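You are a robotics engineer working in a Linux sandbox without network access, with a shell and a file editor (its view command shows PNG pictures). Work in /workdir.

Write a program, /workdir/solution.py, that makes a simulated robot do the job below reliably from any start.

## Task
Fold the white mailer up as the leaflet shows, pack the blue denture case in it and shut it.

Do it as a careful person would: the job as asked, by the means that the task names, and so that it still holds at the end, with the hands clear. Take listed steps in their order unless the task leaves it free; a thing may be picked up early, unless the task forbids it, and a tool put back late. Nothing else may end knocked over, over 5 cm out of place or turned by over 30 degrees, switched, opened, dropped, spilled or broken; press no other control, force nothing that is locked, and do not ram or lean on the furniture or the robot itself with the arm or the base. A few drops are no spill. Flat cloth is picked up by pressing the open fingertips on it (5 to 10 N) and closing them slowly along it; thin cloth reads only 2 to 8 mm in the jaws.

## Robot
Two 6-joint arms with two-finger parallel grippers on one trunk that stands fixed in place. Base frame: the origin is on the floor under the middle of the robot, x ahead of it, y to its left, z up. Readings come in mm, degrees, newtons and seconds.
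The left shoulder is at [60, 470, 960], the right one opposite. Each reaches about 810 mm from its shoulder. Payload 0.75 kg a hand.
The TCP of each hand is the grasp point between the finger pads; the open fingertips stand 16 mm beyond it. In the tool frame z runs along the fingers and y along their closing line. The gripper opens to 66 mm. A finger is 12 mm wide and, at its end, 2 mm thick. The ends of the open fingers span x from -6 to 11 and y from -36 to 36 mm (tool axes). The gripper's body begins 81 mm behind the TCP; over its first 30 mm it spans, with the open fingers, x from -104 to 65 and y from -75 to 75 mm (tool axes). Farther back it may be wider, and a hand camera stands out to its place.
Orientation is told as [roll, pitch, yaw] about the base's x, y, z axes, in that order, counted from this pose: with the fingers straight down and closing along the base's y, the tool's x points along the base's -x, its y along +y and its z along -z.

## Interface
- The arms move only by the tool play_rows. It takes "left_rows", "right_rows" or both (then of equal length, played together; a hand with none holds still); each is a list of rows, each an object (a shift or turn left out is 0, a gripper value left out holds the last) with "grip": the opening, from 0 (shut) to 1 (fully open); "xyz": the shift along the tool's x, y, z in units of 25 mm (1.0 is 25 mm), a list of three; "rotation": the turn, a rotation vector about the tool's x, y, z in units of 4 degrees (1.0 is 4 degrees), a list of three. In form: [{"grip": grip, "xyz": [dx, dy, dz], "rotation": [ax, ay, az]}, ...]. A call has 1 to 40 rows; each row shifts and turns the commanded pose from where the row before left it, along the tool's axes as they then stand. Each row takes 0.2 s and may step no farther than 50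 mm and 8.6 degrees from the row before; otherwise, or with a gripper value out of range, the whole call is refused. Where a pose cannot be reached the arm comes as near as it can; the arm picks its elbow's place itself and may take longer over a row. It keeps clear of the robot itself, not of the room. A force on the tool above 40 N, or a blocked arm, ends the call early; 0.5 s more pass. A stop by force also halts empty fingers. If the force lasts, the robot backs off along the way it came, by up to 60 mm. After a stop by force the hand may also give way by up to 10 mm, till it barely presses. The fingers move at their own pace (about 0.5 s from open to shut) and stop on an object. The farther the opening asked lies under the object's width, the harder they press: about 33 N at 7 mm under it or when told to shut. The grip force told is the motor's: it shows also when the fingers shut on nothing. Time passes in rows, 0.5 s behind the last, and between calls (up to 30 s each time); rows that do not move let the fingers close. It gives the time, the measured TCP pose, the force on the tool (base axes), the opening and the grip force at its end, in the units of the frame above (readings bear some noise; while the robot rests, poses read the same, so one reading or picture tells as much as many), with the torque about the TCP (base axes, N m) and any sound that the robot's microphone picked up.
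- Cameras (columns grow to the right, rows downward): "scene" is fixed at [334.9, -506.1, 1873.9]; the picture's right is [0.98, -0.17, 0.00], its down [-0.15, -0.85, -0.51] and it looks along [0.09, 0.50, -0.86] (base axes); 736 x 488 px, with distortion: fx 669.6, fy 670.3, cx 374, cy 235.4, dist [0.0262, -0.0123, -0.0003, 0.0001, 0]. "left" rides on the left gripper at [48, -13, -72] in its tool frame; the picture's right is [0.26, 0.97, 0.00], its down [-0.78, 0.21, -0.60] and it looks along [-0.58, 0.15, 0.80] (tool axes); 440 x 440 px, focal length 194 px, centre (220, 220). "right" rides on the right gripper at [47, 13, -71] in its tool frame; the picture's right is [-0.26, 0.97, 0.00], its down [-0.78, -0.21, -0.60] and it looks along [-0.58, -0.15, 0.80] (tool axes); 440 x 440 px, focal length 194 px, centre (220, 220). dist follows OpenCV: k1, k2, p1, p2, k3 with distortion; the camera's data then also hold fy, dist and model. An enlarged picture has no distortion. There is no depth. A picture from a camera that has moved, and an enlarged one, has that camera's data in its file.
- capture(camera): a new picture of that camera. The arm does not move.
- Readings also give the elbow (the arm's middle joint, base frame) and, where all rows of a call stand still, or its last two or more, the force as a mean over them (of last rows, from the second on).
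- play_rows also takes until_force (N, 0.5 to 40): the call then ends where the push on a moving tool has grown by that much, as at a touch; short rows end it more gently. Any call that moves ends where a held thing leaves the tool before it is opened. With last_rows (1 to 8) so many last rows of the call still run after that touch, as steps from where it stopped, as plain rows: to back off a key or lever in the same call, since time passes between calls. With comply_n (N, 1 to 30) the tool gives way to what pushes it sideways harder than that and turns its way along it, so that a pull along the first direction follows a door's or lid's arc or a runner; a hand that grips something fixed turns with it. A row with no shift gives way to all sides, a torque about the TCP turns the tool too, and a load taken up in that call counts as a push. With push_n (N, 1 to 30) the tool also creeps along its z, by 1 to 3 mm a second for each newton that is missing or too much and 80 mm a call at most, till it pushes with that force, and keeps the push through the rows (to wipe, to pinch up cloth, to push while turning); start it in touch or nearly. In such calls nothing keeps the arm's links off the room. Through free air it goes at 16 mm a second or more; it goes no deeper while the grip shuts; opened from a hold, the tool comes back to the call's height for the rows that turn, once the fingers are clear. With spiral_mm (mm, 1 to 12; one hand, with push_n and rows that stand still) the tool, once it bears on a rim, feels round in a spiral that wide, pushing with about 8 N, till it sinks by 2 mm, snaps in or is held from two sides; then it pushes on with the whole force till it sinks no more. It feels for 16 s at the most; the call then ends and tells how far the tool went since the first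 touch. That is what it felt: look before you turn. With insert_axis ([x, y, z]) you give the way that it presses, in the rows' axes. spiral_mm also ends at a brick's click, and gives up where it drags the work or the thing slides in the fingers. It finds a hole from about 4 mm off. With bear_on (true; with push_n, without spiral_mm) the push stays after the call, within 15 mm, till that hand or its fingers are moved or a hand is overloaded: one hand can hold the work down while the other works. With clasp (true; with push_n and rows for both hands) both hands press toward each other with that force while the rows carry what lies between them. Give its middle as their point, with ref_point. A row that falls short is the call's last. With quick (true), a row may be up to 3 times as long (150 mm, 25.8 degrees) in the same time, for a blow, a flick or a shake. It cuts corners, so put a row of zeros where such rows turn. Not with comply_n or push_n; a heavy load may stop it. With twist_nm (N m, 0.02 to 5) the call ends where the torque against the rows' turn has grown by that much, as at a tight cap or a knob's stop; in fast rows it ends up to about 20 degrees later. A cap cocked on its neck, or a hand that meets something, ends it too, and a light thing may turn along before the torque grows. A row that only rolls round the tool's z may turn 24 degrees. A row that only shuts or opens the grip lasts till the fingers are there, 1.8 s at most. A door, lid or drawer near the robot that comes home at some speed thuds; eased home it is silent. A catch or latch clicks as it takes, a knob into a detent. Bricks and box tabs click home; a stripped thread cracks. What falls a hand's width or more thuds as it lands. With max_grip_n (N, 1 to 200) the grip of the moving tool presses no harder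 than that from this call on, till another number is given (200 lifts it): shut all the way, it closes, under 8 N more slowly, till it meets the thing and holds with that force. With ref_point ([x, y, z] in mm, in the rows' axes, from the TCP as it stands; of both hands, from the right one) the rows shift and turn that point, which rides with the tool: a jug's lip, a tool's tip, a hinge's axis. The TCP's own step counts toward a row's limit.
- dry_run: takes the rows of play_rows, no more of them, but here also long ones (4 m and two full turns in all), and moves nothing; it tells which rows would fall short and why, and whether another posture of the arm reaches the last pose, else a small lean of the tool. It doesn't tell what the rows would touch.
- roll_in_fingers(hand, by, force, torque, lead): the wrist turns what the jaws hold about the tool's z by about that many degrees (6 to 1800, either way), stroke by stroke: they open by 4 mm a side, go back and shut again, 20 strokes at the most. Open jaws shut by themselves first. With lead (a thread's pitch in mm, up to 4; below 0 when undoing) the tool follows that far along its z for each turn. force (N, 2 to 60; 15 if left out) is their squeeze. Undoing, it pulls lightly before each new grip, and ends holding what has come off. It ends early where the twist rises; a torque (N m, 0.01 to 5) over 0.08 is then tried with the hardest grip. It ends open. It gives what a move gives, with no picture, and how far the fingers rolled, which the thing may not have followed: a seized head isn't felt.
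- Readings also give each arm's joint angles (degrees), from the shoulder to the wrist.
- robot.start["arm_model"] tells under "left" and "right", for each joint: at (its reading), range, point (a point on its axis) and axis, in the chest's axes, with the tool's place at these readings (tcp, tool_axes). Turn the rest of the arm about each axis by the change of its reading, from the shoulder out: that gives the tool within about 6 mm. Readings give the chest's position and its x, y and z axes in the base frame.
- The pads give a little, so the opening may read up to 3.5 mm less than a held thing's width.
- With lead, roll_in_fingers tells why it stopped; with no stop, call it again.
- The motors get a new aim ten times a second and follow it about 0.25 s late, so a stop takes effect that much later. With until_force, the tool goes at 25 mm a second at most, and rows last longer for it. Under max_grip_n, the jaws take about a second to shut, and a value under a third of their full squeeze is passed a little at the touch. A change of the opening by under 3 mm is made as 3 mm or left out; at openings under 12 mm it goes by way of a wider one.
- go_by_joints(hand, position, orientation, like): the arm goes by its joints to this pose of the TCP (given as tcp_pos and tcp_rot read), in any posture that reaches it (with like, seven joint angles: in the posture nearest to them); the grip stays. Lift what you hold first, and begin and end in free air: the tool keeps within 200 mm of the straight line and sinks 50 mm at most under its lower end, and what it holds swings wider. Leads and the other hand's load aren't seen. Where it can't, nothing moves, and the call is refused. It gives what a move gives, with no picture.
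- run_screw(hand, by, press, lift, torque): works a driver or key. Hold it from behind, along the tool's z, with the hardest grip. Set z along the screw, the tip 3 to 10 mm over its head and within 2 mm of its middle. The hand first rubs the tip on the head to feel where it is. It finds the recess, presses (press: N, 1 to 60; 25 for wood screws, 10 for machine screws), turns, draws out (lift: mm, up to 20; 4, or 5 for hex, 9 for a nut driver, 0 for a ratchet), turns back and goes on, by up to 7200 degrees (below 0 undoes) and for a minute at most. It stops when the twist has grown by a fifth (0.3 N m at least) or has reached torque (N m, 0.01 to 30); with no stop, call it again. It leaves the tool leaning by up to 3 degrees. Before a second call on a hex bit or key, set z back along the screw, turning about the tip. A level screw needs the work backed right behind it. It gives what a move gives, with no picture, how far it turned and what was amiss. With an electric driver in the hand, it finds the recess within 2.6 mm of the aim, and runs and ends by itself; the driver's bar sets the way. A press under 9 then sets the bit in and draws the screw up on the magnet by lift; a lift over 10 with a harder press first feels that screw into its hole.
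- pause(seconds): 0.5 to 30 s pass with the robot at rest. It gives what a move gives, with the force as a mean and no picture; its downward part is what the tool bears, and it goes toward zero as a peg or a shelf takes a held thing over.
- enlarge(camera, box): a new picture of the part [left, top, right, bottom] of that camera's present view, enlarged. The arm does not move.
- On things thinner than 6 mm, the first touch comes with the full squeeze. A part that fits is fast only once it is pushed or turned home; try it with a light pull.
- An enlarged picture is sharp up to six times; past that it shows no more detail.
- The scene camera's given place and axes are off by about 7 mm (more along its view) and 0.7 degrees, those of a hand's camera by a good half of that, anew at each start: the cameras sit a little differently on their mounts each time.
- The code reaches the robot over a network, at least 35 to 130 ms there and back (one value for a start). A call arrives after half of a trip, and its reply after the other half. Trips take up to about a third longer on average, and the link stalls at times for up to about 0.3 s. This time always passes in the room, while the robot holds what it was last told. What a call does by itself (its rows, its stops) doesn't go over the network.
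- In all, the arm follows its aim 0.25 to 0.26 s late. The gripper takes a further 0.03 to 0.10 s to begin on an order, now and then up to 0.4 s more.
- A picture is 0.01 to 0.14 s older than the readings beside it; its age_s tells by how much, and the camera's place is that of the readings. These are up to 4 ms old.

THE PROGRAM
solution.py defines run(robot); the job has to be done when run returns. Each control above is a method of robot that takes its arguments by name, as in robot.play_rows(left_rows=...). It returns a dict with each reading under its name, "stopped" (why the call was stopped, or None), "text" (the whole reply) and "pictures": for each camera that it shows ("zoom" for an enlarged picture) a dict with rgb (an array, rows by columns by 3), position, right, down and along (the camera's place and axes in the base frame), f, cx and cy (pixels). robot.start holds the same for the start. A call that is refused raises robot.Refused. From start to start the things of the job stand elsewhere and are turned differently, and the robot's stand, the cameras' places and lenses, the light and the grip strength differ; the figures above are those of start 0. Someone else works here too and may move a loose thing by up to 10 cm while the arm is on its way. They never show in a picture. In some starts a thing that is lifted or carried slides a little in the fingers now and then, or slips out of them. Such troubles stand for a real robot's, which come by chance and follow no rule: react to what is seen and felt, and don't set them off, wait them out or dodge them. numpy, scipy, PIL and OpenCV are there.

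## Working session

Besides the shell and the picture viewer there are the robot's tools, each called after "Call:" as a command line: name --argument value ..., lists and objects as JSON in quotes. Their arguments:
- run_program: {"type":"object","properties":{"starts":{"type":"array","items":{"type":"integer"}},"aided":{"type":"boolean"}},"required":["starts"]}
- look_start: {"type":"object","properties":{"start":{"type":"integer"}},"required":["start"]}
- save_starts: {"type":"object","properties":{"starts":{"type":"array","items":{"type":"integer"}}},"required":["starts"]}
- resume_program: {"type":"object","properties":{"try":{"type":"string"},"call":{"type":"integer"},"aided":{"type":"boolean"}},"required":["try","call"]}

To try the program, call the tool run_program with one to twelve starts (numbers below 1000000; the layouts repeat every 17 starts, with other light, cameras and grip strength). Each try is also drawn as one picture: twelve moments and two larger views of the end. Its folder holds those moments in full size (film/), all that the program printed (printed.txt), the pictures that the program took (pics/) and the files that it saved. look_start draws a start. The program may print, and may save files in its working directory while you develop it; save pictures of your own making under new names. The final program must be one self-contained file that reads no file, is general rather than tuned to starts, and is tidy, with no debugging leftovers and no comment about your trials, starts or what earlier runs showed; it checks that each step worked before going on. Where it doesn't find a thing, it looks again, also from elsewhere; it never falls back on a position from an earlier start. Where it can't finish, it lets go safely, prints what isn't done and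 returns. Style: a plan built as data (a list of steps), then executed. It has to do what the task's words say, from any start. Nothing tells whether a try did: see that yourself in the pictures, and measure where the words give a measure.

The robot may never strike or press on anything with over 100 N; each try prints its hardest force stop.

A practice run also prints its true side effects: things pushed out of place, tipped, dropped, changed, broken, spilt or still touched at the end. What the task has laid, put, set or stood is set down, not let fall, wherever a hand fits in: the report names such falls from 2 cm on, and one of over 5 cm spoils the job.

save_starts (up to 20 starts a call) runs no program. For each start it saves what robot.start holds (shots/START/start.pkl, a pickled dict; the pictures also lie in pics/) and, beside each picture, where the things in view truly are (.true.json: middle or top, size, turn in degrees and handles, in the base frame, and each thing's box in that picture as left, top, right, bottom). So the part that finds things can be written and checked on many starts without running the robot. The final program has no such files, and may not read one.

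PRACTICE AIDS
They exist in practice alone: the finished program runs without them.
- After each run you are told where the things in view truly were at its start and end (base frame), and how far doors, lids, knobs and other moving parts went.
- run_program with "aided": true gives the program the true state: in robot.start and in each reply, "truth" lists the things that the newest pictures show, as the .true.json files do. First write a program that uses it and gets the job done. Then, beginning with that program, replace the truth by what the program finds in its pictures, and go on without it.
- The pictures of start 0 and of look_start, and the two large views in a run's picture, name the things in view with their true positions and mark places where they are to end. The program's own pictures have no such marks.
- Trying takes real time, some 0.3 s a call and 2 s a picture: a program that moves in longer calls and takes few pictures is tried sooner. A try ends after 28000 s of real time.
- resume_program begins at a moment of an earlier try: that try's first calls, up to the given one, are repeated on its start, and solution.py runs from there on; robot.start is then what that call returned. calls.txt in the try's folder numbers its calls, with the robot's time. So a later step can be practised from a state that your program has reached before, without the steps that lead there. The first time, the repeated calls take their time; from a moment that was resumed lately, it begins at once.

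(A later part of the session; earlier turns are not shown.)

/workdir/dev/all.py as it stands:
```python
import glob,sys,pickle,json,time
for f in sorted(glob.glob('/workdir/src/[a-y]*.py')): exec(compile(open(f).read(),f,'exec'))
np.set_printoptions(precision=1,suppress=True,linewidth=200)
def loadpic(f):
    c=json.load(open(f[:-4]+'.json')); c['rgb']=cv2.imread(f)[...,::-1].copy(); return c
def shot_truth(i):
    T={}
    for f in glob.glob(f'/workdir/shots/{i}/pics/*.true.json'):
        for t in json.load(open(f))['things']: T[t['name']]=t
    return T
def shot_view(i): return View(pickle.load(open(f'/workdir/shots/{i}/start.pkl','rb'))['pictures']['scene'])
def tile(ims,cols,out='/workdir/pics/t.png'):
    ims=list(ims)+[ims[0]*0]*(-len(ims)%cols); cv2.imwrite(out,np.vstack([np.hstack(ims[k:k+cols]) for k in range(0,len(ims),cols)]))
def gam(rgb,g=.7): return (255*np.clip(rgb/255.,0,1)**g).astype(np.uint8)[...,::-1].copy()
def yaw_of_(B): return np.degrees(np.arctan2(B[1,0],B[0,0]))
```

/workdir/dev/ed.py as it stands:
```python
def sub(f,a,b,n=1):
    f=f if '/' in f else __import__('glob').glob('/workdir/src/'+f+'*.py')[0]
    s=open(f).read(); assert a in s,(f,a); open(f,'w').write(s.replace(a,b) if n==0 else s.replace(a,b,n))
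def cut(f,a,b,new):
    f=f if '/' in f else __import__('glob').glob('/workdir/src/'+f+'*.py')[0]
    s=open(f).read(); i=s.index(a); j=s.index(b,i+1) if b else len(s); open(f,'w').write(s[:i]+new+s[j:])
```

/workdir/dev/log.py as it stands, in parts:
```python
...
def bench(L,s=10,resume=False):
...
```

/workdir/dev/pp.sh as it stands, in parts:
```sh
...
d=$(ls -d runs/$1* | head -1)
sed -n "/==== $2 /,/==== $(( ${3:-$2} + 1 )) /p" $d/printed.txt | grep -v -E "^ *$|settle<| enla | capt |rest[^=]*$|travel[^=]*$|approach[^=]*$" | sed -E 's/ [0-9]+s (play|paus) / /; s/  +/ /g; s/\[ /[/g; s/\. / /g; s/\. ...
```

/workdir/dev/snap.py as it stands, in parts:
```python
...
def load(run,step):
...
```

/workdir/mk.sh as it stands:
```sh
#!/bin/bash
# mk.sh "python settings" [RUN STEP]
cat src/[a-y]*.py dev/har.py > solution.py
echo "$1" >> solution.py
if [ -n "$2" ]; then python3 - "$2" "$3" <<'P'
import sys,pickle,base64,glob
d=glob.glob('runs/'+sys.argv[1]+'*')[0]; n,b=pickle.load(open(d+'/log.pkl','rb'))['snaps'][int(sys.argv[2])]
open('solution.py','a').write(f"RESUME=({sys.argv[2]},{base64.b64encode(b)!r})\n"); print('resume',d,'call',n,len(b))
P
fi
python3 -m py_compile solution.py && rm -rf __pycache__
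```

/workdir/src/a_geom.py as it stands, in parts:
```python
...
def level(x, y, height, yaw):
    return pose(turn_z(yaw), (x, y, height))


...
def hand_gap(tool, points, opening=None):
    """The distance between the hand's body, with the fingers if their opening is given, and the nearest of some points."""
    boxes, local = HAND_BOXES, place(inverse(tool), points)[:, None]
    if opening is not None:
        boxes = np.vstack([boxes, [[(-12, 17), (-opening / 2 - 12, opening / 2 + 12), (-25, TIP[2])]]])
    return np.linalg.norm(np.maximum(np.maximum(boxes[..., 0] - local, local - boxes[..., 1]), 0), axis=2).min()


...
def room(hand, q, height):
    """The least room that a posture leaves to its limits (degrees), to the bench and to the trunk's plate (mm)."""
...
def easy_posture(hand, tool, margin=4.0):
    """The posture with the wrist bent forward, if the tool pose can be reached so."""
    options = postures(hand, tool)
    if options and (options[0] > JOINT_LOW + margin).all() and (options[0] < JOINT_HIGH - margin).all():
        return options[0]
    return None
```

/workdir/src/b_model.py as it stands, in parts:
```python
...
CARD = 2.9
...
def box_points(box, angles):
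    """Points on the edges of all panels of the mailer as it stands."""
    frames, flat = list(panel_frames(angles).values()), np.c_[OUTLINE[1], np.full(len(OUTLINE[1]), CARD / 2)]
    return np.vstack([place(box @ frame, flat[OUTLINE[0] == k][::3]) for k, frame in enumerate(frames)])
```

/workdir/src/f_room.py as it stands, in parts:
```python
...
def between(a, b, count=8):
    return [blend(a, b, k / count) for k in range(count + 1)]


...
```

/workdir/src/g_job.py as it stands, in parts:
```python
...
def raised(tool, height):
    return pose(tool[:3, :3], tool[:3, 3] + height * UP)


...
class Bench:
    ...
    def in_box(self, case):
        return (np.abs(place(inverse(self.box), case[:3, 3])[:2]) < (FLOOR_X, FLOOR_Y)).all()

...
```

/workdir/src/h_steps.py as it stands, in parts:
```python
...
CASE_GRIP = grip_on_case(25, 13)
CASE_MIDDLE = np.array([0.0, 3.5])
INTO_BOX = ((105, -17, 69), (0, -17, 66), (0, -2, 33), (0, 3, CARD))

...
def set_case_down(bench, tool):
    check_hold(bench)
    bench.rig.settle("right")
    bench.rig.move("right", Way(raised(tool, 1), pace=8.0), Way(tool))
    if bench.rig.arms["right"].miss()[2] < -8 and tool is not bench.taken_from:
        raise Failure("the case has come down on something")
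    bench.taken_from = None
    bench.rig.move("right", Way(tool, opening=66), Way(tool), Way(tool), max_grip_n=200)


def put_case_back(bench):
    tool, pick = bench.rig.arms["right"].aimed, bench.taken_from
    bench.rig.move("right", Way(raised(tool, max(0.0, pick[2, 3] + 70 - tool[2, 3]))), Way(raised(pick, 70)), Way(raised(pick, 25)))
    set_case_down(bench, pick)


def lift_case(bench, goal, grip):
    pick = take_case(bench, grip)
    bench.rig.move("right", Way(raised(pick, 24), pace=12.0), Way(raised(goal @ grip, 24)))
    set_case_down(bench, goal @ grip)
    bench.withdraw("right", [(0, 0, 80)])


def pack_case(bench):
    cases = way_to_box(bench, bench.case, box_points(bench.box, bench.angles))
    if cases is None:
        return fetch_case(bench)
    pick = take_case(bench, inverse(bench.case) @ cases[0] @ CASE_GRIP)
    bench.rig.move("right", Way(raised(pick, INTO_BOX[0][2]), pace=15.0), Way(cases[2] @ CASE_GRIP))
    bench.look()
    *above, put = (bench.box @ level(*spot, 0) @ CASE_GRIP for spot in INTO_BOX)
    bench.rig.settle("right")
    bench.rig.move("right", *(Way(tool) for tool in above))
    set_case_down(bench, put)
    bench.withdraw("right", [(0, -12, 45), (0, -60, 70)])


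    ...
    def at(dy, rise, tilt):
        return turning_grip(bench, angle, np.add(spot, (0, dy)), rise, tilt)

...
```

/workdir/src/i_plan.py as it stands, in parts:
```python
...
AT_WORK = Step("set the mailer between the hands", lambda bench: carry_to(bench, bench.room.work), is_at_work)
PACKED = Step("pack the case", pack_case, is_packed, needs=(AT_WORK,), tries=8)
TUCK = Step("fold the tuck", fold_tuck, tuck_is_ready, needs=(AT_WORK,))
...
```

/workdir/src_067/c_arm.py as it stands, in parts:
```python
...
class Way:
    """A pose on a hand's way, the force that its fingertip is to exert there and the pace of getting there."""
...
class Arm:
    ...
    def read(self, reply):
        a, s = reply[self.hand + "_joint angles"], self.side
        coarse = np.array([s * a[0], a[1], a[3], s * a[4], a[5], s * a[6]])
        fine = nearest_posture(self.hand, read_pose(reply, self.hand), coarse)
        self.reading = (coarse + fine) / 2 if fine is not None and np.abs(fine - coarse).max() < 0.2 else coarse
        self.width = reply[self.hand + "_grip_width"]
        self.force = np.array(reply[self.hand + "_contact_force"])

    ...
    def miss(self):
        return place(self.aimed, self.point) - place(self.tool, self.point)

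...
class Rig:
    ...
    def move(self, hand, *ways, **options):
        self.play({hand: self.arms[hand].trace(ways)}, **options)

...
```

Call:
run_program --starts '[1004,1010,1011]' --aided true

```text
start 1004: the program ran to its end; ended at 1202 s after 664 calls; force stops 0; side effects: none; picture: runs/071_start1004/film.png
truly, at the start (base frame, mm): white mailer middle [362.0, 41.0, 741.0], turned -64.0 degrees; blue denture case middle [624.0, -137.0, 754.0], turned 70.0 degrees; white mailer inside top [365.0, 42.0, 743.0], turned -64.0 degrees; white mailer left front ear middle [250.0, 94.0, 741.0], turned to -0.0 degrees (shut 90.0, open 0.0); white mailer left outer wall middle [315.0, 135.0, 741.0], turned to -0.0 degrees (shut 90.0, open 0.0); white mailer left wall top middle [302.0, 162.0, 741.0], turned to -0.0 degrees (shut 90.0, open 0.0); white mailer front wall middle [292.0, 6.0, 741.0], turned to 0.0 degrees (shut 90.0, open 0.0); white mailer right front ear middle [336.0, -80.0, 741.0], turned to -0.0 degrees (shut 90.0, open 0.0); white mailer left inner wall middle [289.0, 188.0, 741.0], turned to -0.0 degrees (shut 90.0, open 0.0); white mailer right inner wall middle [434.0, -106.0, 741.0], turned to -0.0 degrees (shut 90.0, open 0.0); white mailer right wall top middle [421.0, -80.0, 741.0], turned to -0.0 degrees (shut 90.0, open 0.0); white mailer right outer wall middle [408.0, -54.0, 741.0], turned to -0.0 degrees (shut 90.0, open 0.0); white mailer left back ear middle [387.0, 162.0, 741.0], turned to 0.0 degrees (shut 90.0, open 0.0); white mailer back wall middle [432.0, 75.0, 741.0], turned to -0.0 degrees (shut 90.0, open 0.0); white mailer right back ear middle [473.0, -13.0, 741.0], turned to 0.0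 degrees (shut 90.0, open 0.0); white mailer left lid wing middle [463.0, 186.0, 741.0], turned to 0.0 degrees (shut 90.0, open 0.0)
truly, at the end (base frame, mm): white mailer middle [388.0, 61.0, 741.0], turned -78.0 degrees; white mailer left wall top middle [372.0, 135.0, 794.0], turned to 94.2 degrees (shut 90.0, open 0.0); white mailer left outer wall middle [371.0, 138.0, 768.0], turned to 89.5 degrees (shut 90.0, open 0.0); white mailer left lid wing middle [375.0, 126.0, 773.0], turned to 91.2 degrees (shut 90.0, open 0.0); white mailer left inner wall middle [373.0, 131.0, 768.0], turned to 85.0 degrees (shut 90.0, open 0.0); white mailer left front ear middle [343.0, 128.0, 767.0], turned to 89.4 degrees (shut 90.0, open 0.0); white mailer lid middle [388.0, 61.0, 792.0], turned to 91.3 degrees (shut 90.0, open 0.0); white mailer back wall middle [438.0, 72.0, 768.0], turned to 91.2 degrees (shut 90.0, open 0.0); white mailer tuck flap middle [340.0, 51.0, 767.0], turned to 88.2 degrees (shut 90.0, open 0.0); white mailer front wall middle [337.0, 50.0, 768.0], turned to 89.3 degrees (shut 90.0, open 0.0)
truly, parts that move: white mailer left front ear turns from 90 (shut) to 0 (open) degrees: -0 at the start, -2.7 to 155.1 on the way, 89.4 at the end; white mailer left outer wall turns from 90 (shut) to 0 (open) degrees: -0 at the start, -0 to 90.8 on the way, 89.5 at the end; white mailer left wall top turns from 90 (shut) to 0 (open) degrees: -0 at the start, -0 to 95.1 on the way, 94.2 at the end; white mailer front wall turns from 90 (shut) to 0 (open) degrees: 0 at the start, 0 to 135.8 on the way, 89.3 at the end; white mailer right front ear turns from 90 (shut) to 0 (open) degrees: -0 at the start, -2.7 to 154.8 on the way, 89.5 at the end; white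 mailer left inner wall turns from 90 (shut) to 0 (open) degrees: -0 at the start, -0 to 109.6 on the way, 85 at the end; white mailer right inner wall turns from 90 (shut) to 0 (open) degrees: -0 at the start, -0 to 109.7 on the way, 85.2 at the end; white mailer right wall top turns from 90 (shut) to 0 (open) degrees: -0 at the start, -0.2 to 98.4 on the way, 94 at the end
                                                                                                                                                                                                                                                                                                                                                                                                                                                                                                                                                                                                                                                                                                                                                                                                                                                                                                                                                                                                                                                                                                                                                                                                                                                                                                                                                                                                                                                                                                                                                                                                                                                                                                                                                                                                                                                                                                                                                                                                                                                                                                      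                                                                                                                                                                                                                                                           
0@0 1@2 2@55 3@58() 4@59 5@79 6@115 7@141 8@172 9@194 10@207 11@256 12@307 13@360 14@410 15@448(15,15,15,15) 16@524 17@544(9,17) 18@591 19@623 | calls 664 t 1202 cpu 94 | 459:stopped in row 6 (right hand): the held thing left

start 1010: the program ran to its end; ended at 1323 s after 729 calls; force stops 0; side effects: none; picture: runs/071_start1010/film.png
truly, at the start (base frame, mm): white mailer middle [419.0, 47.0, 741.0], turned -56.0 degrees; blue denture case middle [651.0, -92.0, 754.0], turned -106.0 degrees; white mailer inside top [423.0, 49.0, 743.0], turned -56.0 degrees; white mailer left wall top middle [343.0, 158.0, 741.0], turned to -0.0 degrees (shut 90.0, open 0.0); white mailer left outer wall middle [360.0, 133.0, 741.0], turned to -0.0 degrees (shut 90.0, open 0.0); white mailer left inner wall middle [327.0, 182.0, 741.0], turned to -0.0 degrees (shut 90.0, open 0.0); white mailer left front ear middle [301.0, 84.0, 741.0], turned to -0.0 degrees (shut 90.0, open 0.0); white mailer left back ear middle [428.0, 170.0, 741.0], turned to 0.0 degrees (shut 90.0, open 0.0); white mailer front wall middle [355.0, 3.0, 741.0], turned to 0.0 degrees (shut 90.0, open 0.0); white mailer back wall middle [484.0, 91.0, 741.0], turned to -0.0 degrees (shut 90.0, open 0.0); white mailer left lid wing middle [499.0, 205.0, 741.0], turned to 0.0 degrees (shut 90.0, open 0.0); white mailer lid middle [547.0, 133.0, 741.0], turned to -0.0 degrees (shut 90.0, open 0.0); white mailer right front ear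 middle [411.0, -77.0, 741.0], turned to -0.0 degrees (shut 90.0, open 0.0); white mailer right outer wall middle [478.0, -40.0, 741.0], turned to -0.0 degrees (shut 90.0, open 0.0); white mailer right back ear middle [537.0, 9.0, 741.0], turned to 0.0 degrees (shut 90.0, open 0.0); white mailer right wall top middle [495.0, -65.0, 741.0], turned to -0.0 degrees (shut 90.0, open 0.0)
truly, at the end (base frame, mm): white mailer middle [391.0, 54.0, 741.0], turned -79.0 degrees; blue denture case middle [391.0, 63.0, 757.0], turned 1.0 degrees; white mailer left wall top middle [377.0, 128.0, 794.0], turned to 94.2 degrees (shut 90.0, open 0.0); white mailer left outer wall middle [376.0, 131.0, 768.0], turned to 89.5 degrees (shut 90.0, open 0.0); white mailer left lid wing middle [379.0, 119.0, 773.0], turned to 90.6 degrees (shut 90.0, open 0.0); white mailer left front ear middle [348.0, 122.0, 767.0], turned to 89.4 degrees (shut 90.0, open 0.0); white mailer left inner wall middle [377.0, 124.0, 768.0], turned to 85.0 degrees (shut 90.0, open 0.0); white mailer lid middle [391.0, 54.0, 792.0], turned to 91.2 degrees (shut 90.0, open 0.0); white mailer tuck flap middle [343.0, 45.0, 767.0], turned to 88.3 degrees (shut 90.0, open 0.0); white mailer front wall middle [340.0, 44.0, 768.0], turned to 89.3 degrees (shut 90.0, open 0.0); white mailer back wall middle [441.0, 63.0, 768.0], turned to 91.2 degrees (shut 90.0, open 0.0)
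truly, parts that move: white mailer left wall top turns from 90 (shut) to 0 (open) degrees: -0 at the start, -0 to 95.1 on the way, 94.2 at the end; white mailer left outer wall turns from 90 (shut) to 0 (open) degrees: -0 at the start, -0 to 90.7 on the way, 89.5 at the end; white mailer left inner wall turns from 90 (shut) to 0 (open) degrees: -0 at the start, -0 to 110.7 on the way, 85 at the end; white mailer left front ear turns from 90 (shut) to 0 (open) degrees: -0 at the start, -4.1 to 157 on the way, 89.4 at the end; white mailer left back ear turns from 90 (shut) to 0 (open) degrees: 0 at the start, -6.7 to 149.6 on the way, 89.4 at the end; white mailer front wall turns from 90 (shut) to 0 (open) degrees: 0 at the start, 0 to 136.6 on the way, 89.3 at the end; white mailer back wall turns from 90 (shut) to 0 (open) degrees: -0 at the start, -0 to 139.3 on the way, 91.2 at the end; white mailer left lid wing turns from 90 (shut) to 0 (open) degrees: 0 at the start, 0 to 152.6 on the way, 90.6 at the end
                                                                                                                                                                                                                                                                                                                                                                                                                                                                                                                                                                                                                                                                                                                                                                                                                                                                                                                                                                                                                                                                                                                                                                                                                                                                                                                                                                                                                          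                                                                                                                                                                                                                                                                                                                                                                                                                                                                                                                                                                                                                                                                                                                                                                                                                                                                                                                                                                                      
0@0 1@2 2@56 3@59() 4@60(4,4) 5@99 6@133 7@159 8@191 9@214 10@227 11@279 12@328 13@385 14@438 15@479(15,15,9,15,15) 16@587 17@611(9,17) 18@658 19@691 | calls 729 t 1323 cpu 103 |

start 1011: the program ran to its end; ended at 1464 s after 844 calls; force stops 0; side effects: none; picture: runs/071_start1011/film.png
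truly, at the start (base frame, mm): white mailer middle [426.0, 296.0, 741.0], turned -164.0 degrees; blue denture case middle [492.0, -30.0, 754.0], turned 38.0 degrees; white mailer inside top [427.0, 292.0, 743.0], turned -164.0 degrees; white mailer right lid wing middle [386.0, 123.0, 741.0], turned to 0.0 degrees (shut 90.0, open 0.0); white mailer right back ear middle [353.0, 195.0, 741.0], turned to 0.0 degrees (shut 90.0, open 0.0); white mailer right front ear middle [311.0, 342.0, 741.0], turned to -0.0 degrees (shut 90.0, open 0.0); white mailer tuck flap middle [489.0, 78.0, 741.0], turned to -0.0 degrees (shut 90.0, open 0.0); white mailer front wall middle [404.0, 370.0, 741.0], turned to 0.0 degrees (shut 90.0, open 0.0); white mailer lid middle [468.0, 147.0, 741.0], turned to -0.0 degrees (shut 90.0, open 0.0); white mailer right inner wall middle [268.0, 250.0, 741.0], turned to -0.0 degrees (shut 90.0, open 0.0); white mailer right outer wall middle [325.0, 267.0, 741.0], turned to -0.0 degrees (shut 90.0, open 0.0); white mailer right wall top middle [296.0, 258.0, 741.0], turned to -0.0 degrees (shut 90.0, open 0.0); white mailer back wall middle [447.0, 221.0, 741.0], turned to -0.0 degrees (shut 90.0, open 0.0); white mailer left front ear middle [498.0, 396.0, 741.0], turned to -0.0 degrees (shut 90.0, open 0.0); white mailer left outer wall middle [527.0, 325.0, 741.0], turned to -0.0 degrees (shut 90.0, open 0.0); white mailer left lid wing middle [551.0, 170.0, 741.0], turned to 0.0 degrees (shut 90.0, open 0.0)
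truly, at the end (base frame, mm): white mailer middle [396.0, 67.0, 741.0], turned -78.0 degrees; blue denture case middle [399.0, 66.0, 757.0], turned -169.0 degrees; white mailer inside top [400.0, 67.0, 743.0], turned -78.0 degrees; white mailer left wall top middle [380.0, 140.0, 794.0], turned to 94.1 degrees (shut 90.0, open 0.0); white mailer left outer wall middle [380.0, 143.0, 768.0], turned to 89.5 degrees (shut 90.0, open 0.0); white mailer left lid wing middle [382.0, 132.0, 773.0], turned to 89.3 degrees (shut 90.0, open 0.0); white mailer left front ear middle [351.0, 134.0, 767.0], turned to 89.4 degrees (shut 90.0, open 0.0); white mailer left inner wall middle [381.0, 136.0, 768.0], turned to 85.1 degrees (shut 90.0, open 0.0); white mailer lid middle [397.0, 67.0, 792.0], turned to 91.2 degrees (shut 90.0, open 0.0); white mailer front wall middle [346.0, 55.0, 768.0], turned to 89.1 degrees (shut 90.0, open 0.0); white mailer tuck flap middle [349.0, 56.0, 767.0], turned to 88.3 degrees (shut 90.0, open 0.0); white mailer back wall middle [446.0, 78.0, 768.0], turned to 91.3 degrees (shut 90.0, open 0.0); leaflet middle [679.0, 456.0, 873.0], turned -49.0 degrees; white mailer right wall top middle [413.0, -7.0, 794.0], turned to 94.0 degrees (shut 90.0, open 0.0)
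truly, parts that move: white mailer right lid wing turns from 90 (shut) to 0 (open) degrees: 0 at the start, 0 to 146.5 on the way, 88.8 at the end; white mailer right back ear turns from 90 (shut) to 0 (open) degrees: 0 at the start, -6.7 to 147.5 on the way, 89.4 at the end; white mailer right front ear turns from 90 (shut) to 0 (open) degrees: -0 at the start, -0 to 154 on the way, 89.4 at the end; white mailer tuck flap turns from 90 (shut) to 0 (open) degrees: -0 at the start, -0.2 to 127.3 on the way, 88.3 at the end; white mailer front wall turns from 90 (shut) to 0 (open) degrees: 0 at the start, 0 to 133.9 on the way, 89.1 at the end; white mailer lid turns from 90 (shut) to 0 (open) degrees: -0 at the start, -21.8 to 91.2 on the way, 91.2 at the end; white mailer right inner wall turns from 90 (shut) to 0 (open) degrees: -0 at the start, -0 to 110.2 on the way, 85.3 at the end; white mailer right outer wall turns from 90 (shut) to 0 (open) degrees: -0 at the start, -0 to 90.5 on the way, 89.5 at the end
                                                                                                                                                                                                                                                                                                                                                                                                                                                                                                                                                                                                                                                                                                                                                                                                                                                                                                                                                                                                                                                                                                                                                                                                                                                                                                                                                                                                                          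                                                                                                                                                                                                                                                                                                                                                                                                                                                                                                                                                                                                                                                                                                                                                                                                                                                                                                                                                                           
0@0 1@2 2@55 3@58 4@74(4,4,4,4) 5@173 6@206 7@231 8@265 9@288 10@300 11@350 12@401 13@459 14@507 15@547(15,9,15,15,15,15,9,15) 16@708 17@728(9,17) 18@774 19@807 | calls 844 t 1463 cpu 110 |
```

```bash
cd /workdir; for s in 1004 1010 1011; do echo "#### $s"; sed -n "/==== 15 /,/==== 16 /p" runs/071_start$s/printed.txt | grep -E "C=|-- act|case:|case err|>>" | grep -v "settle<" | sed -E 's/ [0-9]+s (play|paus|enla|capt) / /; s/  +/ /g; s/\[ /[/g; s/\. / /g; s/\.\]/]/g; s/ F\[[^]]*\]//' | cut -c1-125 | awk '/follow<drag/{l=$0;next} l{print l;l=""} {print}'; done
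```

```text
#### 1004
 case err [-0.6 0.8] 0
 -- act 15 pack the case
 case err [-0.1 -0.5] -1
 case err [1.4 1 ] 1
[458] take_case<lift_case r:e[0.3 0.6 0.8] w55 C=(624,-138,754,70,0)
[459] lift_case<fetch_case r:e[3 -1.7 0.1] w9 C=(622,-138,754,76,0) >> ['stopped in row 6 (right hand): the held thing left t
pack the case: a thing has slipped from the fingers
 case err [-0.3 0.1] 0
 -- act 15 pack the case
 case err [1.4 -0.4] 0
[475] take_case<pack_case r:e[1.2 -1.4 1.7] w66 C=(661,-96,754,77,0)
 case err [1.7 -0.9] 0
pack the case: the case has been moved
 case err [-0.8 0.5] 0
 -- act 15 pack the case
 case err [0.3 2.7] 0
[498] follow<drag_case r:e[1 -0.7 1 ] w38 C=(615,-117,754,88,0)
 case err [-0.8 0.3] -1
 -- act 15 pack the case
 case err [0.3 0.4] 0
 case err [0.7 -0.4] 0
[510] take_case<pack_case r:e[1 0.8 -1.1] w55 C=(616,-118,754,88,0)
[511] pack_case r:e[-2.1 -0.1 0.1] w55 C=(439,-103,824,105,0)
[512] near<track C=(439,-104,824,105,0)
[516] pack_case r:e[-0.2 0.8 0.7] w55 front=90 C=(391,58,789,105,4)
[518] set_case_down<pack_case r:e[-0.3 -1.5 0.3] w55 C=(394,59,759,105,3)
[519] set_case_down<pack_case r:e[-0.5 -0.4 -0.2] w66 C=(394,59,757,105,0)
 case err [1.2 -0.2] 1
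#### 1010
 case err [-1.4 -0.1] 1
 -- act 15 pack the case
 case err [0.9 -1.5] 2
[490] follow<drag_case r:e[4.8 -0.3 -2 ] w38 C=(616,-131,754,-105,0)
[491] withdraw<unpress r:e[0.6 4.6 2.4] w38 C=(615,-131,754,-105,0)
 case err [-2 0.1] 1
 -- act 15 pack the case
 case err [-1.8 0.1] 1
 case err [-1 1.1] 1
[503] take_case<pack_case r:e[0.1 2 0.5] w55 C=(616,-129,754,-105,0)
[504] pack_case r:e[-0.4 0.5 1.6] w55 C=(442,-105,822,-76,0)
[505] near<track C=(442,-106,822,-76,0)
[507] pack_case r:e[2.5 -0.7 -3 ] w55 C=(391,54,781,-75,13)
[510] set_case_down<pack_case r:e[-2.9 0.4 8.8] w55 C=(396,61,763,-75,9)
pack the case: the case has come down on something
[511] put_case_back<attempt r:e[2.2 0 6.1] w55 lid=-8 M=(429,55,742,-58,0) C=(614,-132,785,-105,10)
[515] set_case_down<put_case_back r:e[-1.1 3.4 6.9] w55 C=(617,-129,760,-105,9)
[516] set_case_down<put_case_back r:e[-0.2 4 6 ] w66 C=(618,-125,754,-105,0)
 case err [-1.5 0.2] 1
 -- act 9 set the mailer between the hands
 -- act 15 pack the case
 case err [-0.3 0.2] 0
 case err [-0.8 -0.2] 1
[555] take_case<lift_case r:e[0.4 -1.6 -1.9] w55 C=(618,-127,754,-105,0)
[556] lift_case<fetch_case r:e[1.8 -2.2 -3.6] w55 C=(614,-126,775,-95,0)
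[560] set_case_down<lift_case r:e[0.6 -0.6 0.3] w55 C=(616,-125,755,-95,0)
[561] set_case_down<lift_case r:e[-0 0.8 0.2] w66 C=(617,-125,754,-95,0)
 case err [-1.3 0.3] 1
 -- act 15 pack the case
 case err [0.1 0.4] 1
 case err [-0.9 0.6] 1
[575] take_case<pack_case r:e[-0.8 0.9 -1.7] w55 C=(617,-125,754,-94,0)
[576] pack_case r:e[-2.5 -1.1 -2.9] w55 C=(426,-108,820,-79,0)
[579] pack_case r:e[4.7 -0.6 -1.9] w55 C=(389,51,785,-79,11)
[581] set_case_down<pack_case r:e[-3.8 0.4 5.6] w55 C=(394,60,763,-79,9)
[582] set_case_down<pack_case r:e[-1.9 0.1 0.7] w66 C=(393,60,757,-79,0)
 case err [-0.6 -0.1] 1
#### 1011
 case err [-1.5 -0.6] 0
 -- act 15 pack the case
 case err [-3.9 -1.7] -1
[573] follow<drag_case r:e[1.7 -0.7 -2.5] w38 C=(492,-93,754,64,0)
 case err [-1.7 0.4] -1
 -- act 9 set the mailer between the hands
 -- act 15 pack the case
 case err [-2.5 1.1] 1
[601] follow<drag_case r:e[2.1 -0.1 -2.5] w38 C=(500,-107,754,76,0)
[602] withdraw<unpress r:e[-1.9 2.6 -0.9] w38 C=(501,-106,754,76,0)
 case err [-1.7 1.6] -1
 -- act 15 pack the case
 case err [-2.4 3.1] -1
[617] follow<drag_case r:e[-0.9 -1.9 -2.6] w38 C=(503,-102,754,91,0)
[618] withdraw<unpress r:e[-2 0.4 0.8] w38 C=(504,-102,754,91,0)
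 case err [-1.3 2.1] -1
 -- act 15 pack the case
 case err [-0.5 2.8] -1
 case err [-0.6 2.1] -1
[630] take_case<lift_case r:e[-2.1 -0.6 2.8] w55 C=(504,-100,754,91,0)
[631] lift_case<fetch_case r:e[-0.7 0.1 0.6] w55 C=(502,-102,777,108,0)
[634] set_case_down<lift_case r:e[-0.4 -0.1 2 ] w55 C=(502,-102,754,108,0)
 case err [-0.9 2 ] -1
 -- act 15 pack the case
 case err [-0.2 2.7] 0
 case err [0.1 2.3] 0
[648] take_case<pack_case r:e[3.1 0.5 0.3] w55 C=(503,-105,754,108,0)
[649] pack_case r:e[1.1 0.8 0.7] w55 C=(436,-102,823,101,0)
[653] pack_case r:e[-0.1 -3 -1.2] w55 C=(393,64,784,100,19)
[656] set_case_down<pack_case r:e[-2.3 3 12.2] w55 M=(400,67,741,-80,0) C=(404,68,768,100,16)
pack the case: the case has come down on something
[657] put_case_back<attempt r:e[1.5 4.5 5.3] w55 M=(416,60,742,-70,0) C=(505,-104,783,108,17)
[659] set_case_down<put_case_back r:e[-2.5 0.8 3.3] w55 C=(502,-100,758,109,5)
[660] set_case_down<put_case_back r:e[-2 -0.9 -0.3] w66 C=(504,-100,754,109,0)
 case err [-0.2 1.5] -1
 -- act 9 set the mailer between the hands
 -- act 15 pack the case
 case err [0.2 2.3] -1
 case err [0.7 2 ] -1
[694] pack_case r:e[-0.1 -1.4 0.8] w55 C=(437,-102,823,101,0)
[695] near<track C=(437,-103,823,101,0)
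[699] pack_case r:e[-0.9 1 -0 ] w55 C=(400,64,785,101,2)
[702] set_case_down<pack_case r:e[0.6 -1 2.9] w55 C=(403,63,758,101,2)
[703] set_case_down<pack_case r:e[1 0.9 2.8] w66 C=(403,63,757,101,0)
 case err [-0 0.7] 0
```

```bash
cd /workdir && cat > /tmp/e6.py <<'E'
exec(open('dev/ed.py').read())
sub('h_','INTO_BOX = ((105, -17, 69), (0, -17, 66), (0, -2, 33), (0, 3, CARD))','INTO_BOX = ((105, -17, 69), (0, -17, 67), (0, -6, 60), (0, -2, 33), (0, 3, CARD))')
sub('h_','miss()[2] < -8 and tool','miss()[2] < -16 and tool')
cut('h_','def put_case_back(','def lift_case(','''def into_box(bench):
    return [bench.box @ level(*spot, 0) @ CASE_GRIP for spot in INTO_BOX]


def put_case_back(bench):
    tool, pick = bench.rig.arms["right"].aimed, bench.taken_from
    out = [at for at in into_box(bench)[::-1] if at[2, 3] > tool[2, 3] - 3 and bench.in_box(tool)]
    out = out or [raised(tool, max(0.0, pick[2, 3] + 70 - tool[2, 3]))]
    bench.rig.move("right", *(Way(at) for at in (*out, raised(pick, 70), raised(pick, 25))))
    set_case_down(bench, pick)


''')
sub('h_','*above, put = (bench.box @ level(*spot, 0) @ CASE_GRIP for spot in INTO_BOX)','*above, put = into_box(bench)')
sub('i_','pack_case, is_packed, needs=(AT_WORK,), tries=8)','pack_case, is_packed, needs=(AT_WORK,), tries=12)')
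E
python3 /tmp/e6.py && cat > dev/t61.py <<'E'
exec(open('/workdir/dev/snap.py').read())
for r in ('071_start1010','071_start1011','071_start1004'):
    b=load(r,15); P=box_points(b.box,b.angles); T=into_box(b)
    print(r,round(b.angles['lid']),round(b.angles['tuck']),[round(min(hand_gap(x,P) for x in between(a,c,6))) for a,c in zip(T,T[1:])],[round(room('right',easy_posture('right',t),740)) for t in T])
E
python3 dev/t61.py; sed -n 498,506p runs/070_start1004/calls.txt; ./mk.sh "USE_TRUTH=False
def BEFORE(b): let_go(b)
" 071_start1004 15
```

```text
071_start1010 -9 65 [29, 17, 17, 8] [35, 22, 20, 16, 13]
071_start1011 -9 67 [30, 18, 18, 8] [35, 19, 16, 13, 10]
071_start1004 -10 67 [31, 19, 19, 8] [35, 23, 20, 17, 14]
498 949.1 s enlarge
499 949.9 s capture
500 950.0 s enlarge
501 955.5 s play_rows
502 956.4 s go_by_joints
503 957.1 s play_rows
504 958.0 s go_by_joints
505 958.1 s enlarge
506 958.8 s capture
resume runs/071_start1004 call 448 276568
```

Call:
resume_program --try "runs/070_start1004" --call 504 --aided true

```text
start 1004: the program ran to its end; ended at 1249 s after 185 calls; force stops 0; side effects: none; picture: runs/072_start1004/film.png
truly, at the start (base frame, mm): white mailer middle [362.0, 41.0, 741.0], turned -64.0 degrees; blue denture case middle [624.0, -137.0, 754.0], turned 70.0 degrees; white mailer inside top [365.0, 42.0, 743.0], turned -64.0 degrees; white mailer left front ear middle [250.0, 94.0, 741.0], turned to -0.0 degrees (shut 90.0, open 0.0); white mailer left outer wall middle [315.0, 135.0, 741.0], turned to -0.0 degrees (shut 90.0, open 0.0); white mailer left wall top middle [302.0, 162.0, 741.0], turned to -0.0 degrees (shut 90.0, open 0.0); white mailer front wall middle [292.0, 6.0, 741.0],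 turned to 0.0 degrees (shut 90.0, open 0.0); white mailer right front ear middle [336.0, -80.0, 741.0], turned to -0.0 degrees (shut 90.0, open 0.0); white mailer left inner wall middle [289.0, 188.0, 741.0], turned to -0.0 degrees (shut 90.0, open 0.0); white mailer right inner wall middle [434.0, -106.0, 741.0], turned to -0.0 degrees (shut 90.0, open 0.0); white mailer right wall top middle [421.0, -80.0, 741.0], turned to -0.0 degrees (shut 90.0, open 0.0); white mailer right outer wall middle [408.0, -54.0, 741.0], turned to -0.0 degrees (shut 90.0, open 0.0); white mailer left back ear middle [387.0, 162.0, 741.0], turned to 0.0 degrees (shut 90.0, open 0.0); white mailer back wall middle [432.0, 75.0, 741.0], turned to -0.0 degrees (shut 90.0, open 0.0); white mailer right back ear middle [473.0, -13.0, 741.0], turned to 0.0 degrees (shut 90.0, open 0.0); white mailer left lid wing middle [463.0, 186.0, 741.0], turned to 0.0 degrees (shut 90.0, open 0.0)
truly, at the end (base frame, mm): white mailer middle [400.0, 60.0, 741.0], turned -76.0 degrees; blue denture case middle [710.0, -88.0, 754.0], turned 94.0 degrees; white mailer inside top [403.0, 61.0, 743.0], turned -76.0 degrees; white mailer left lid wing middle [437.0, 158.0, 845.0], turned to 2.5 degrees (shut 90.0, open 0.0); white mailer tuck flap middle [449.0, 72.0, 906.0], turned to 65.1 degrees (shut 90.0, open 0.0); white mailer left wall top middle [381.0, 133.0, 794.0], turned to 94.7 degrees (shut 90.0, open 0.0); white mailer left outer wall middle [380.0, 136.0, 768.0], turned to 89.5 degrees (shut 90.0, open 0.0); white mailer left inner wall middle [382.0, 129.0, 768.0], turned to 84.5 degrees (shut 90.0, open 0.0); white mailer left front ear middle [353.0, 125.0, 767.0], turned to 89.4 degrees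 (shut 90.0, open 0.0); white mailer left back ear middle [410.0, 140.0, 767.0], turned to 89.4 degrees (shut 90.0, open 0.0); white mailer lid middle [458.0, 75.0, 844.0], turned to -9.3 degrees (shut 90.0, open 0.0); white mailer back wall middle [450.0, 72.0, 768.0], turned to 89.4 degrees (shut 90.0, open 0.0); white mailer front wall middle [349.0, 47.0, 768.0], turned to 89.5 degrees (shut 90.0, open 0.0)
truly, parts that move: white mailer left front ear turns from 90 (shut) to 0 (open) degrees: -0 at the start, -2.6 to 156 on the way, 89.4 at the end; white mailer left outer wall turns from 90 (shut) to 0 (open) degrees: -0 at the start, -0 to 90.9 on the way, 89.5 at the end; white mailer left wall top turns from 90 (shut) to 0 (open) degrees: -0 at the start, -0 to 95.1 on the way, 94.7 at the end; white mailer front wall turns from 90 (shut) to 0 (open) degrees: 0 at the start, 0 to 135.7 on the way, 89.5 at the end; white mailer right front ear turns from 90 (shut) to 0 (open) degrees: -0 at the start, -2.6 to 155.8 on the way, 89.4 at the end; white mailer left inner wall turns from 90 (shut) to 0 (open) degrees: -0 at the start, -0 to 109.5 on the way, 84.5 at the end; white mailer right inner wall turns from 90 (shut) to 0 (open) degrees: -0 at the start, -0 to 109.4 on the way, 84.7 at the end; white mailer right wall top turns from 90 (shut) to 0 (open) degrees: -0 at the start, -0.2 to 98.3 on the way, 94.5 at the end
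                                                                                                                                                                                                                                                                                                                                                                                                                                                                                                                                                                                                                                                                                                                                                                                                                                                                                                                                                                                                                                                                                                                                                                                                                                                                                                                                                                                                                                                                                                                                                                                                                                                                                                                                                                                                                                                                                                                                                                                                                                                                                                                                                                                                                                                                                                                                                                                                                                                                                     
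15@452(15,15,15,15,15,15,15,15,15,15,15,15) FAILED pack the case: it did not hold | calls 633 t 1248 cpu 66 |
```

```bash
cd /workdir; sed -n "/-- act 15/,\$p" runs/072_start1004/printed.txt | grep -v -E " enla | capt |track err" | sed -E 's/ [0-9]+s (play|paus) / /; s/  +/ /g; s/\[ /[/g; s/\. / /g; s/\.\]/]/g' | cut -c1-125 | head -34; python3 - <<'E'
import pickle
L=pickle.load(open('/workdir/runs/072_start1004/log.pkl','rb'))['log']
for e in [e for e in L if e['name']=='play_rows' and 'drag_case' in e['where']][:6]: print(e['n'],e['where'],e['reply']['right_joint angles'],e['reply']['right_tcp_pos'])
E
```

```text
 -- act 15 pack the case
[456] travel<approach 
 case err [0.9 0.4] 2
[458] approach<press r:e[1.4 -1.1 -0.5] F[2 -4 2] w14 
[459] settle<approach r:e[-0.5 0.6 0.7] F[3 -4 2] w14 
[460] press<drag_case r:e[-3.1 -1.1 -0.2] F[2 -4 12] w14 
[461] follow<drag_case r:e[3.3 -12.2 -26.1] F[-2 6 -3] w14 C=(702,-89,754,91,0)
[462] follow<drag_case r:e[0.3 -3.7 -9.9] F[-2 5 -3] w14 
[463] follow<drag_case r:e[-0.5 -3.7 -8.9] F[-1 4 -4] w14 
[464] follow<drag_case r:e[1 -3.4 -9 ] F[-2 4 -3] w14 
[465] follow<drag_case r:e[1.5 -3.6 -8.2] F[-1 4 -3] w14 
[466] withdraw<unpress r:e[-1.6 0.5 -0.9] F[-1 4 -3] w14 
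[467] rest<withdraw 
 case err [-1.5 1.4] 0
 -- act 15 pack the case
[471] travel<approach 
 case err [-0.3 0.7] 0
[473] approach<press r:e[2.6 -3.2 0.9] F[2 -6 2] w14 
[474] settle<approach r:e[-0.3 1.4 -1.7] F[3 -5 3] w14 
[475] settle<approach r:e[-0.7 1.2 -1 ] F[-2 5 -3] w14 
[476] press<drag_case r:e[-3.1 -1.1 0.4] F[1 -3 11] w14 
[477] follow<drag_case r:e[3.9 -11.2 -25.8] F[-2 6 -4] w14 C=(703,-89,754,91,0)
[478] follow<drag_case r:e[0.1 -4.6 -12.4] F[-2 5 -3] w14 
[479] follow<drag_case r:e[-0 -4.6 -10.1] F[-2 4 -4] w14 
[480] follow<drag_case r:e[0.8 -4.5 -9.9] F[-1 4 -3] w14 
[481] follow<drag_case r:e[2.3 -4.7 -9.2] F[-1 2 -3] w14 
[482] withdraw<unpress r:e[-1.8 2.2 0.7] F[-2 4 -2] w14 
[483] rest<withdraw 
 case err [-1.5 1.6] 0
 -- act 15 pack the case
[487] travel<approach 
 case err [-0 0] 1
[489] approach<press r:e[0.7 -2.3 1 ] F[2 -5 2] w14 
[490] settle<approach r:e[0.6 0.8 -0.2] F[2 -3 1] w14 
460 press<drag_case [37.6, 62.0, 0.0, 56.5, -61.9, 25.7, 88.0] [658.0, -106.5, 784.0]
461 follow<drag_case [37.8, 58.4, 0.0, 68.4, -71.6, 24.0, 101.3] [626.7, -128.1, 756.4]
462 follow<drag_case [38.2, 53.7, 0.0, 76.2, -82.2, 23.6, 110.0] [612.2, -135.6, 771.4]
463 follow<drag_case [38.6, 50.0, 0.0, 84.2, -90.9, 23.6, 119.8] [590.8, -149.3, 771.2]
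464 follow<drag_case [38.6, 48.9, 0.0, 86.8, -94.3, 23.8, 123.8] [584.3, -154.8, 770.5]
465 follow<drag_case [38.7, 48.9, 0.0, 86.9, -94.5, 24.3, 123.7] [584.2, -155.0, 771.5]
```

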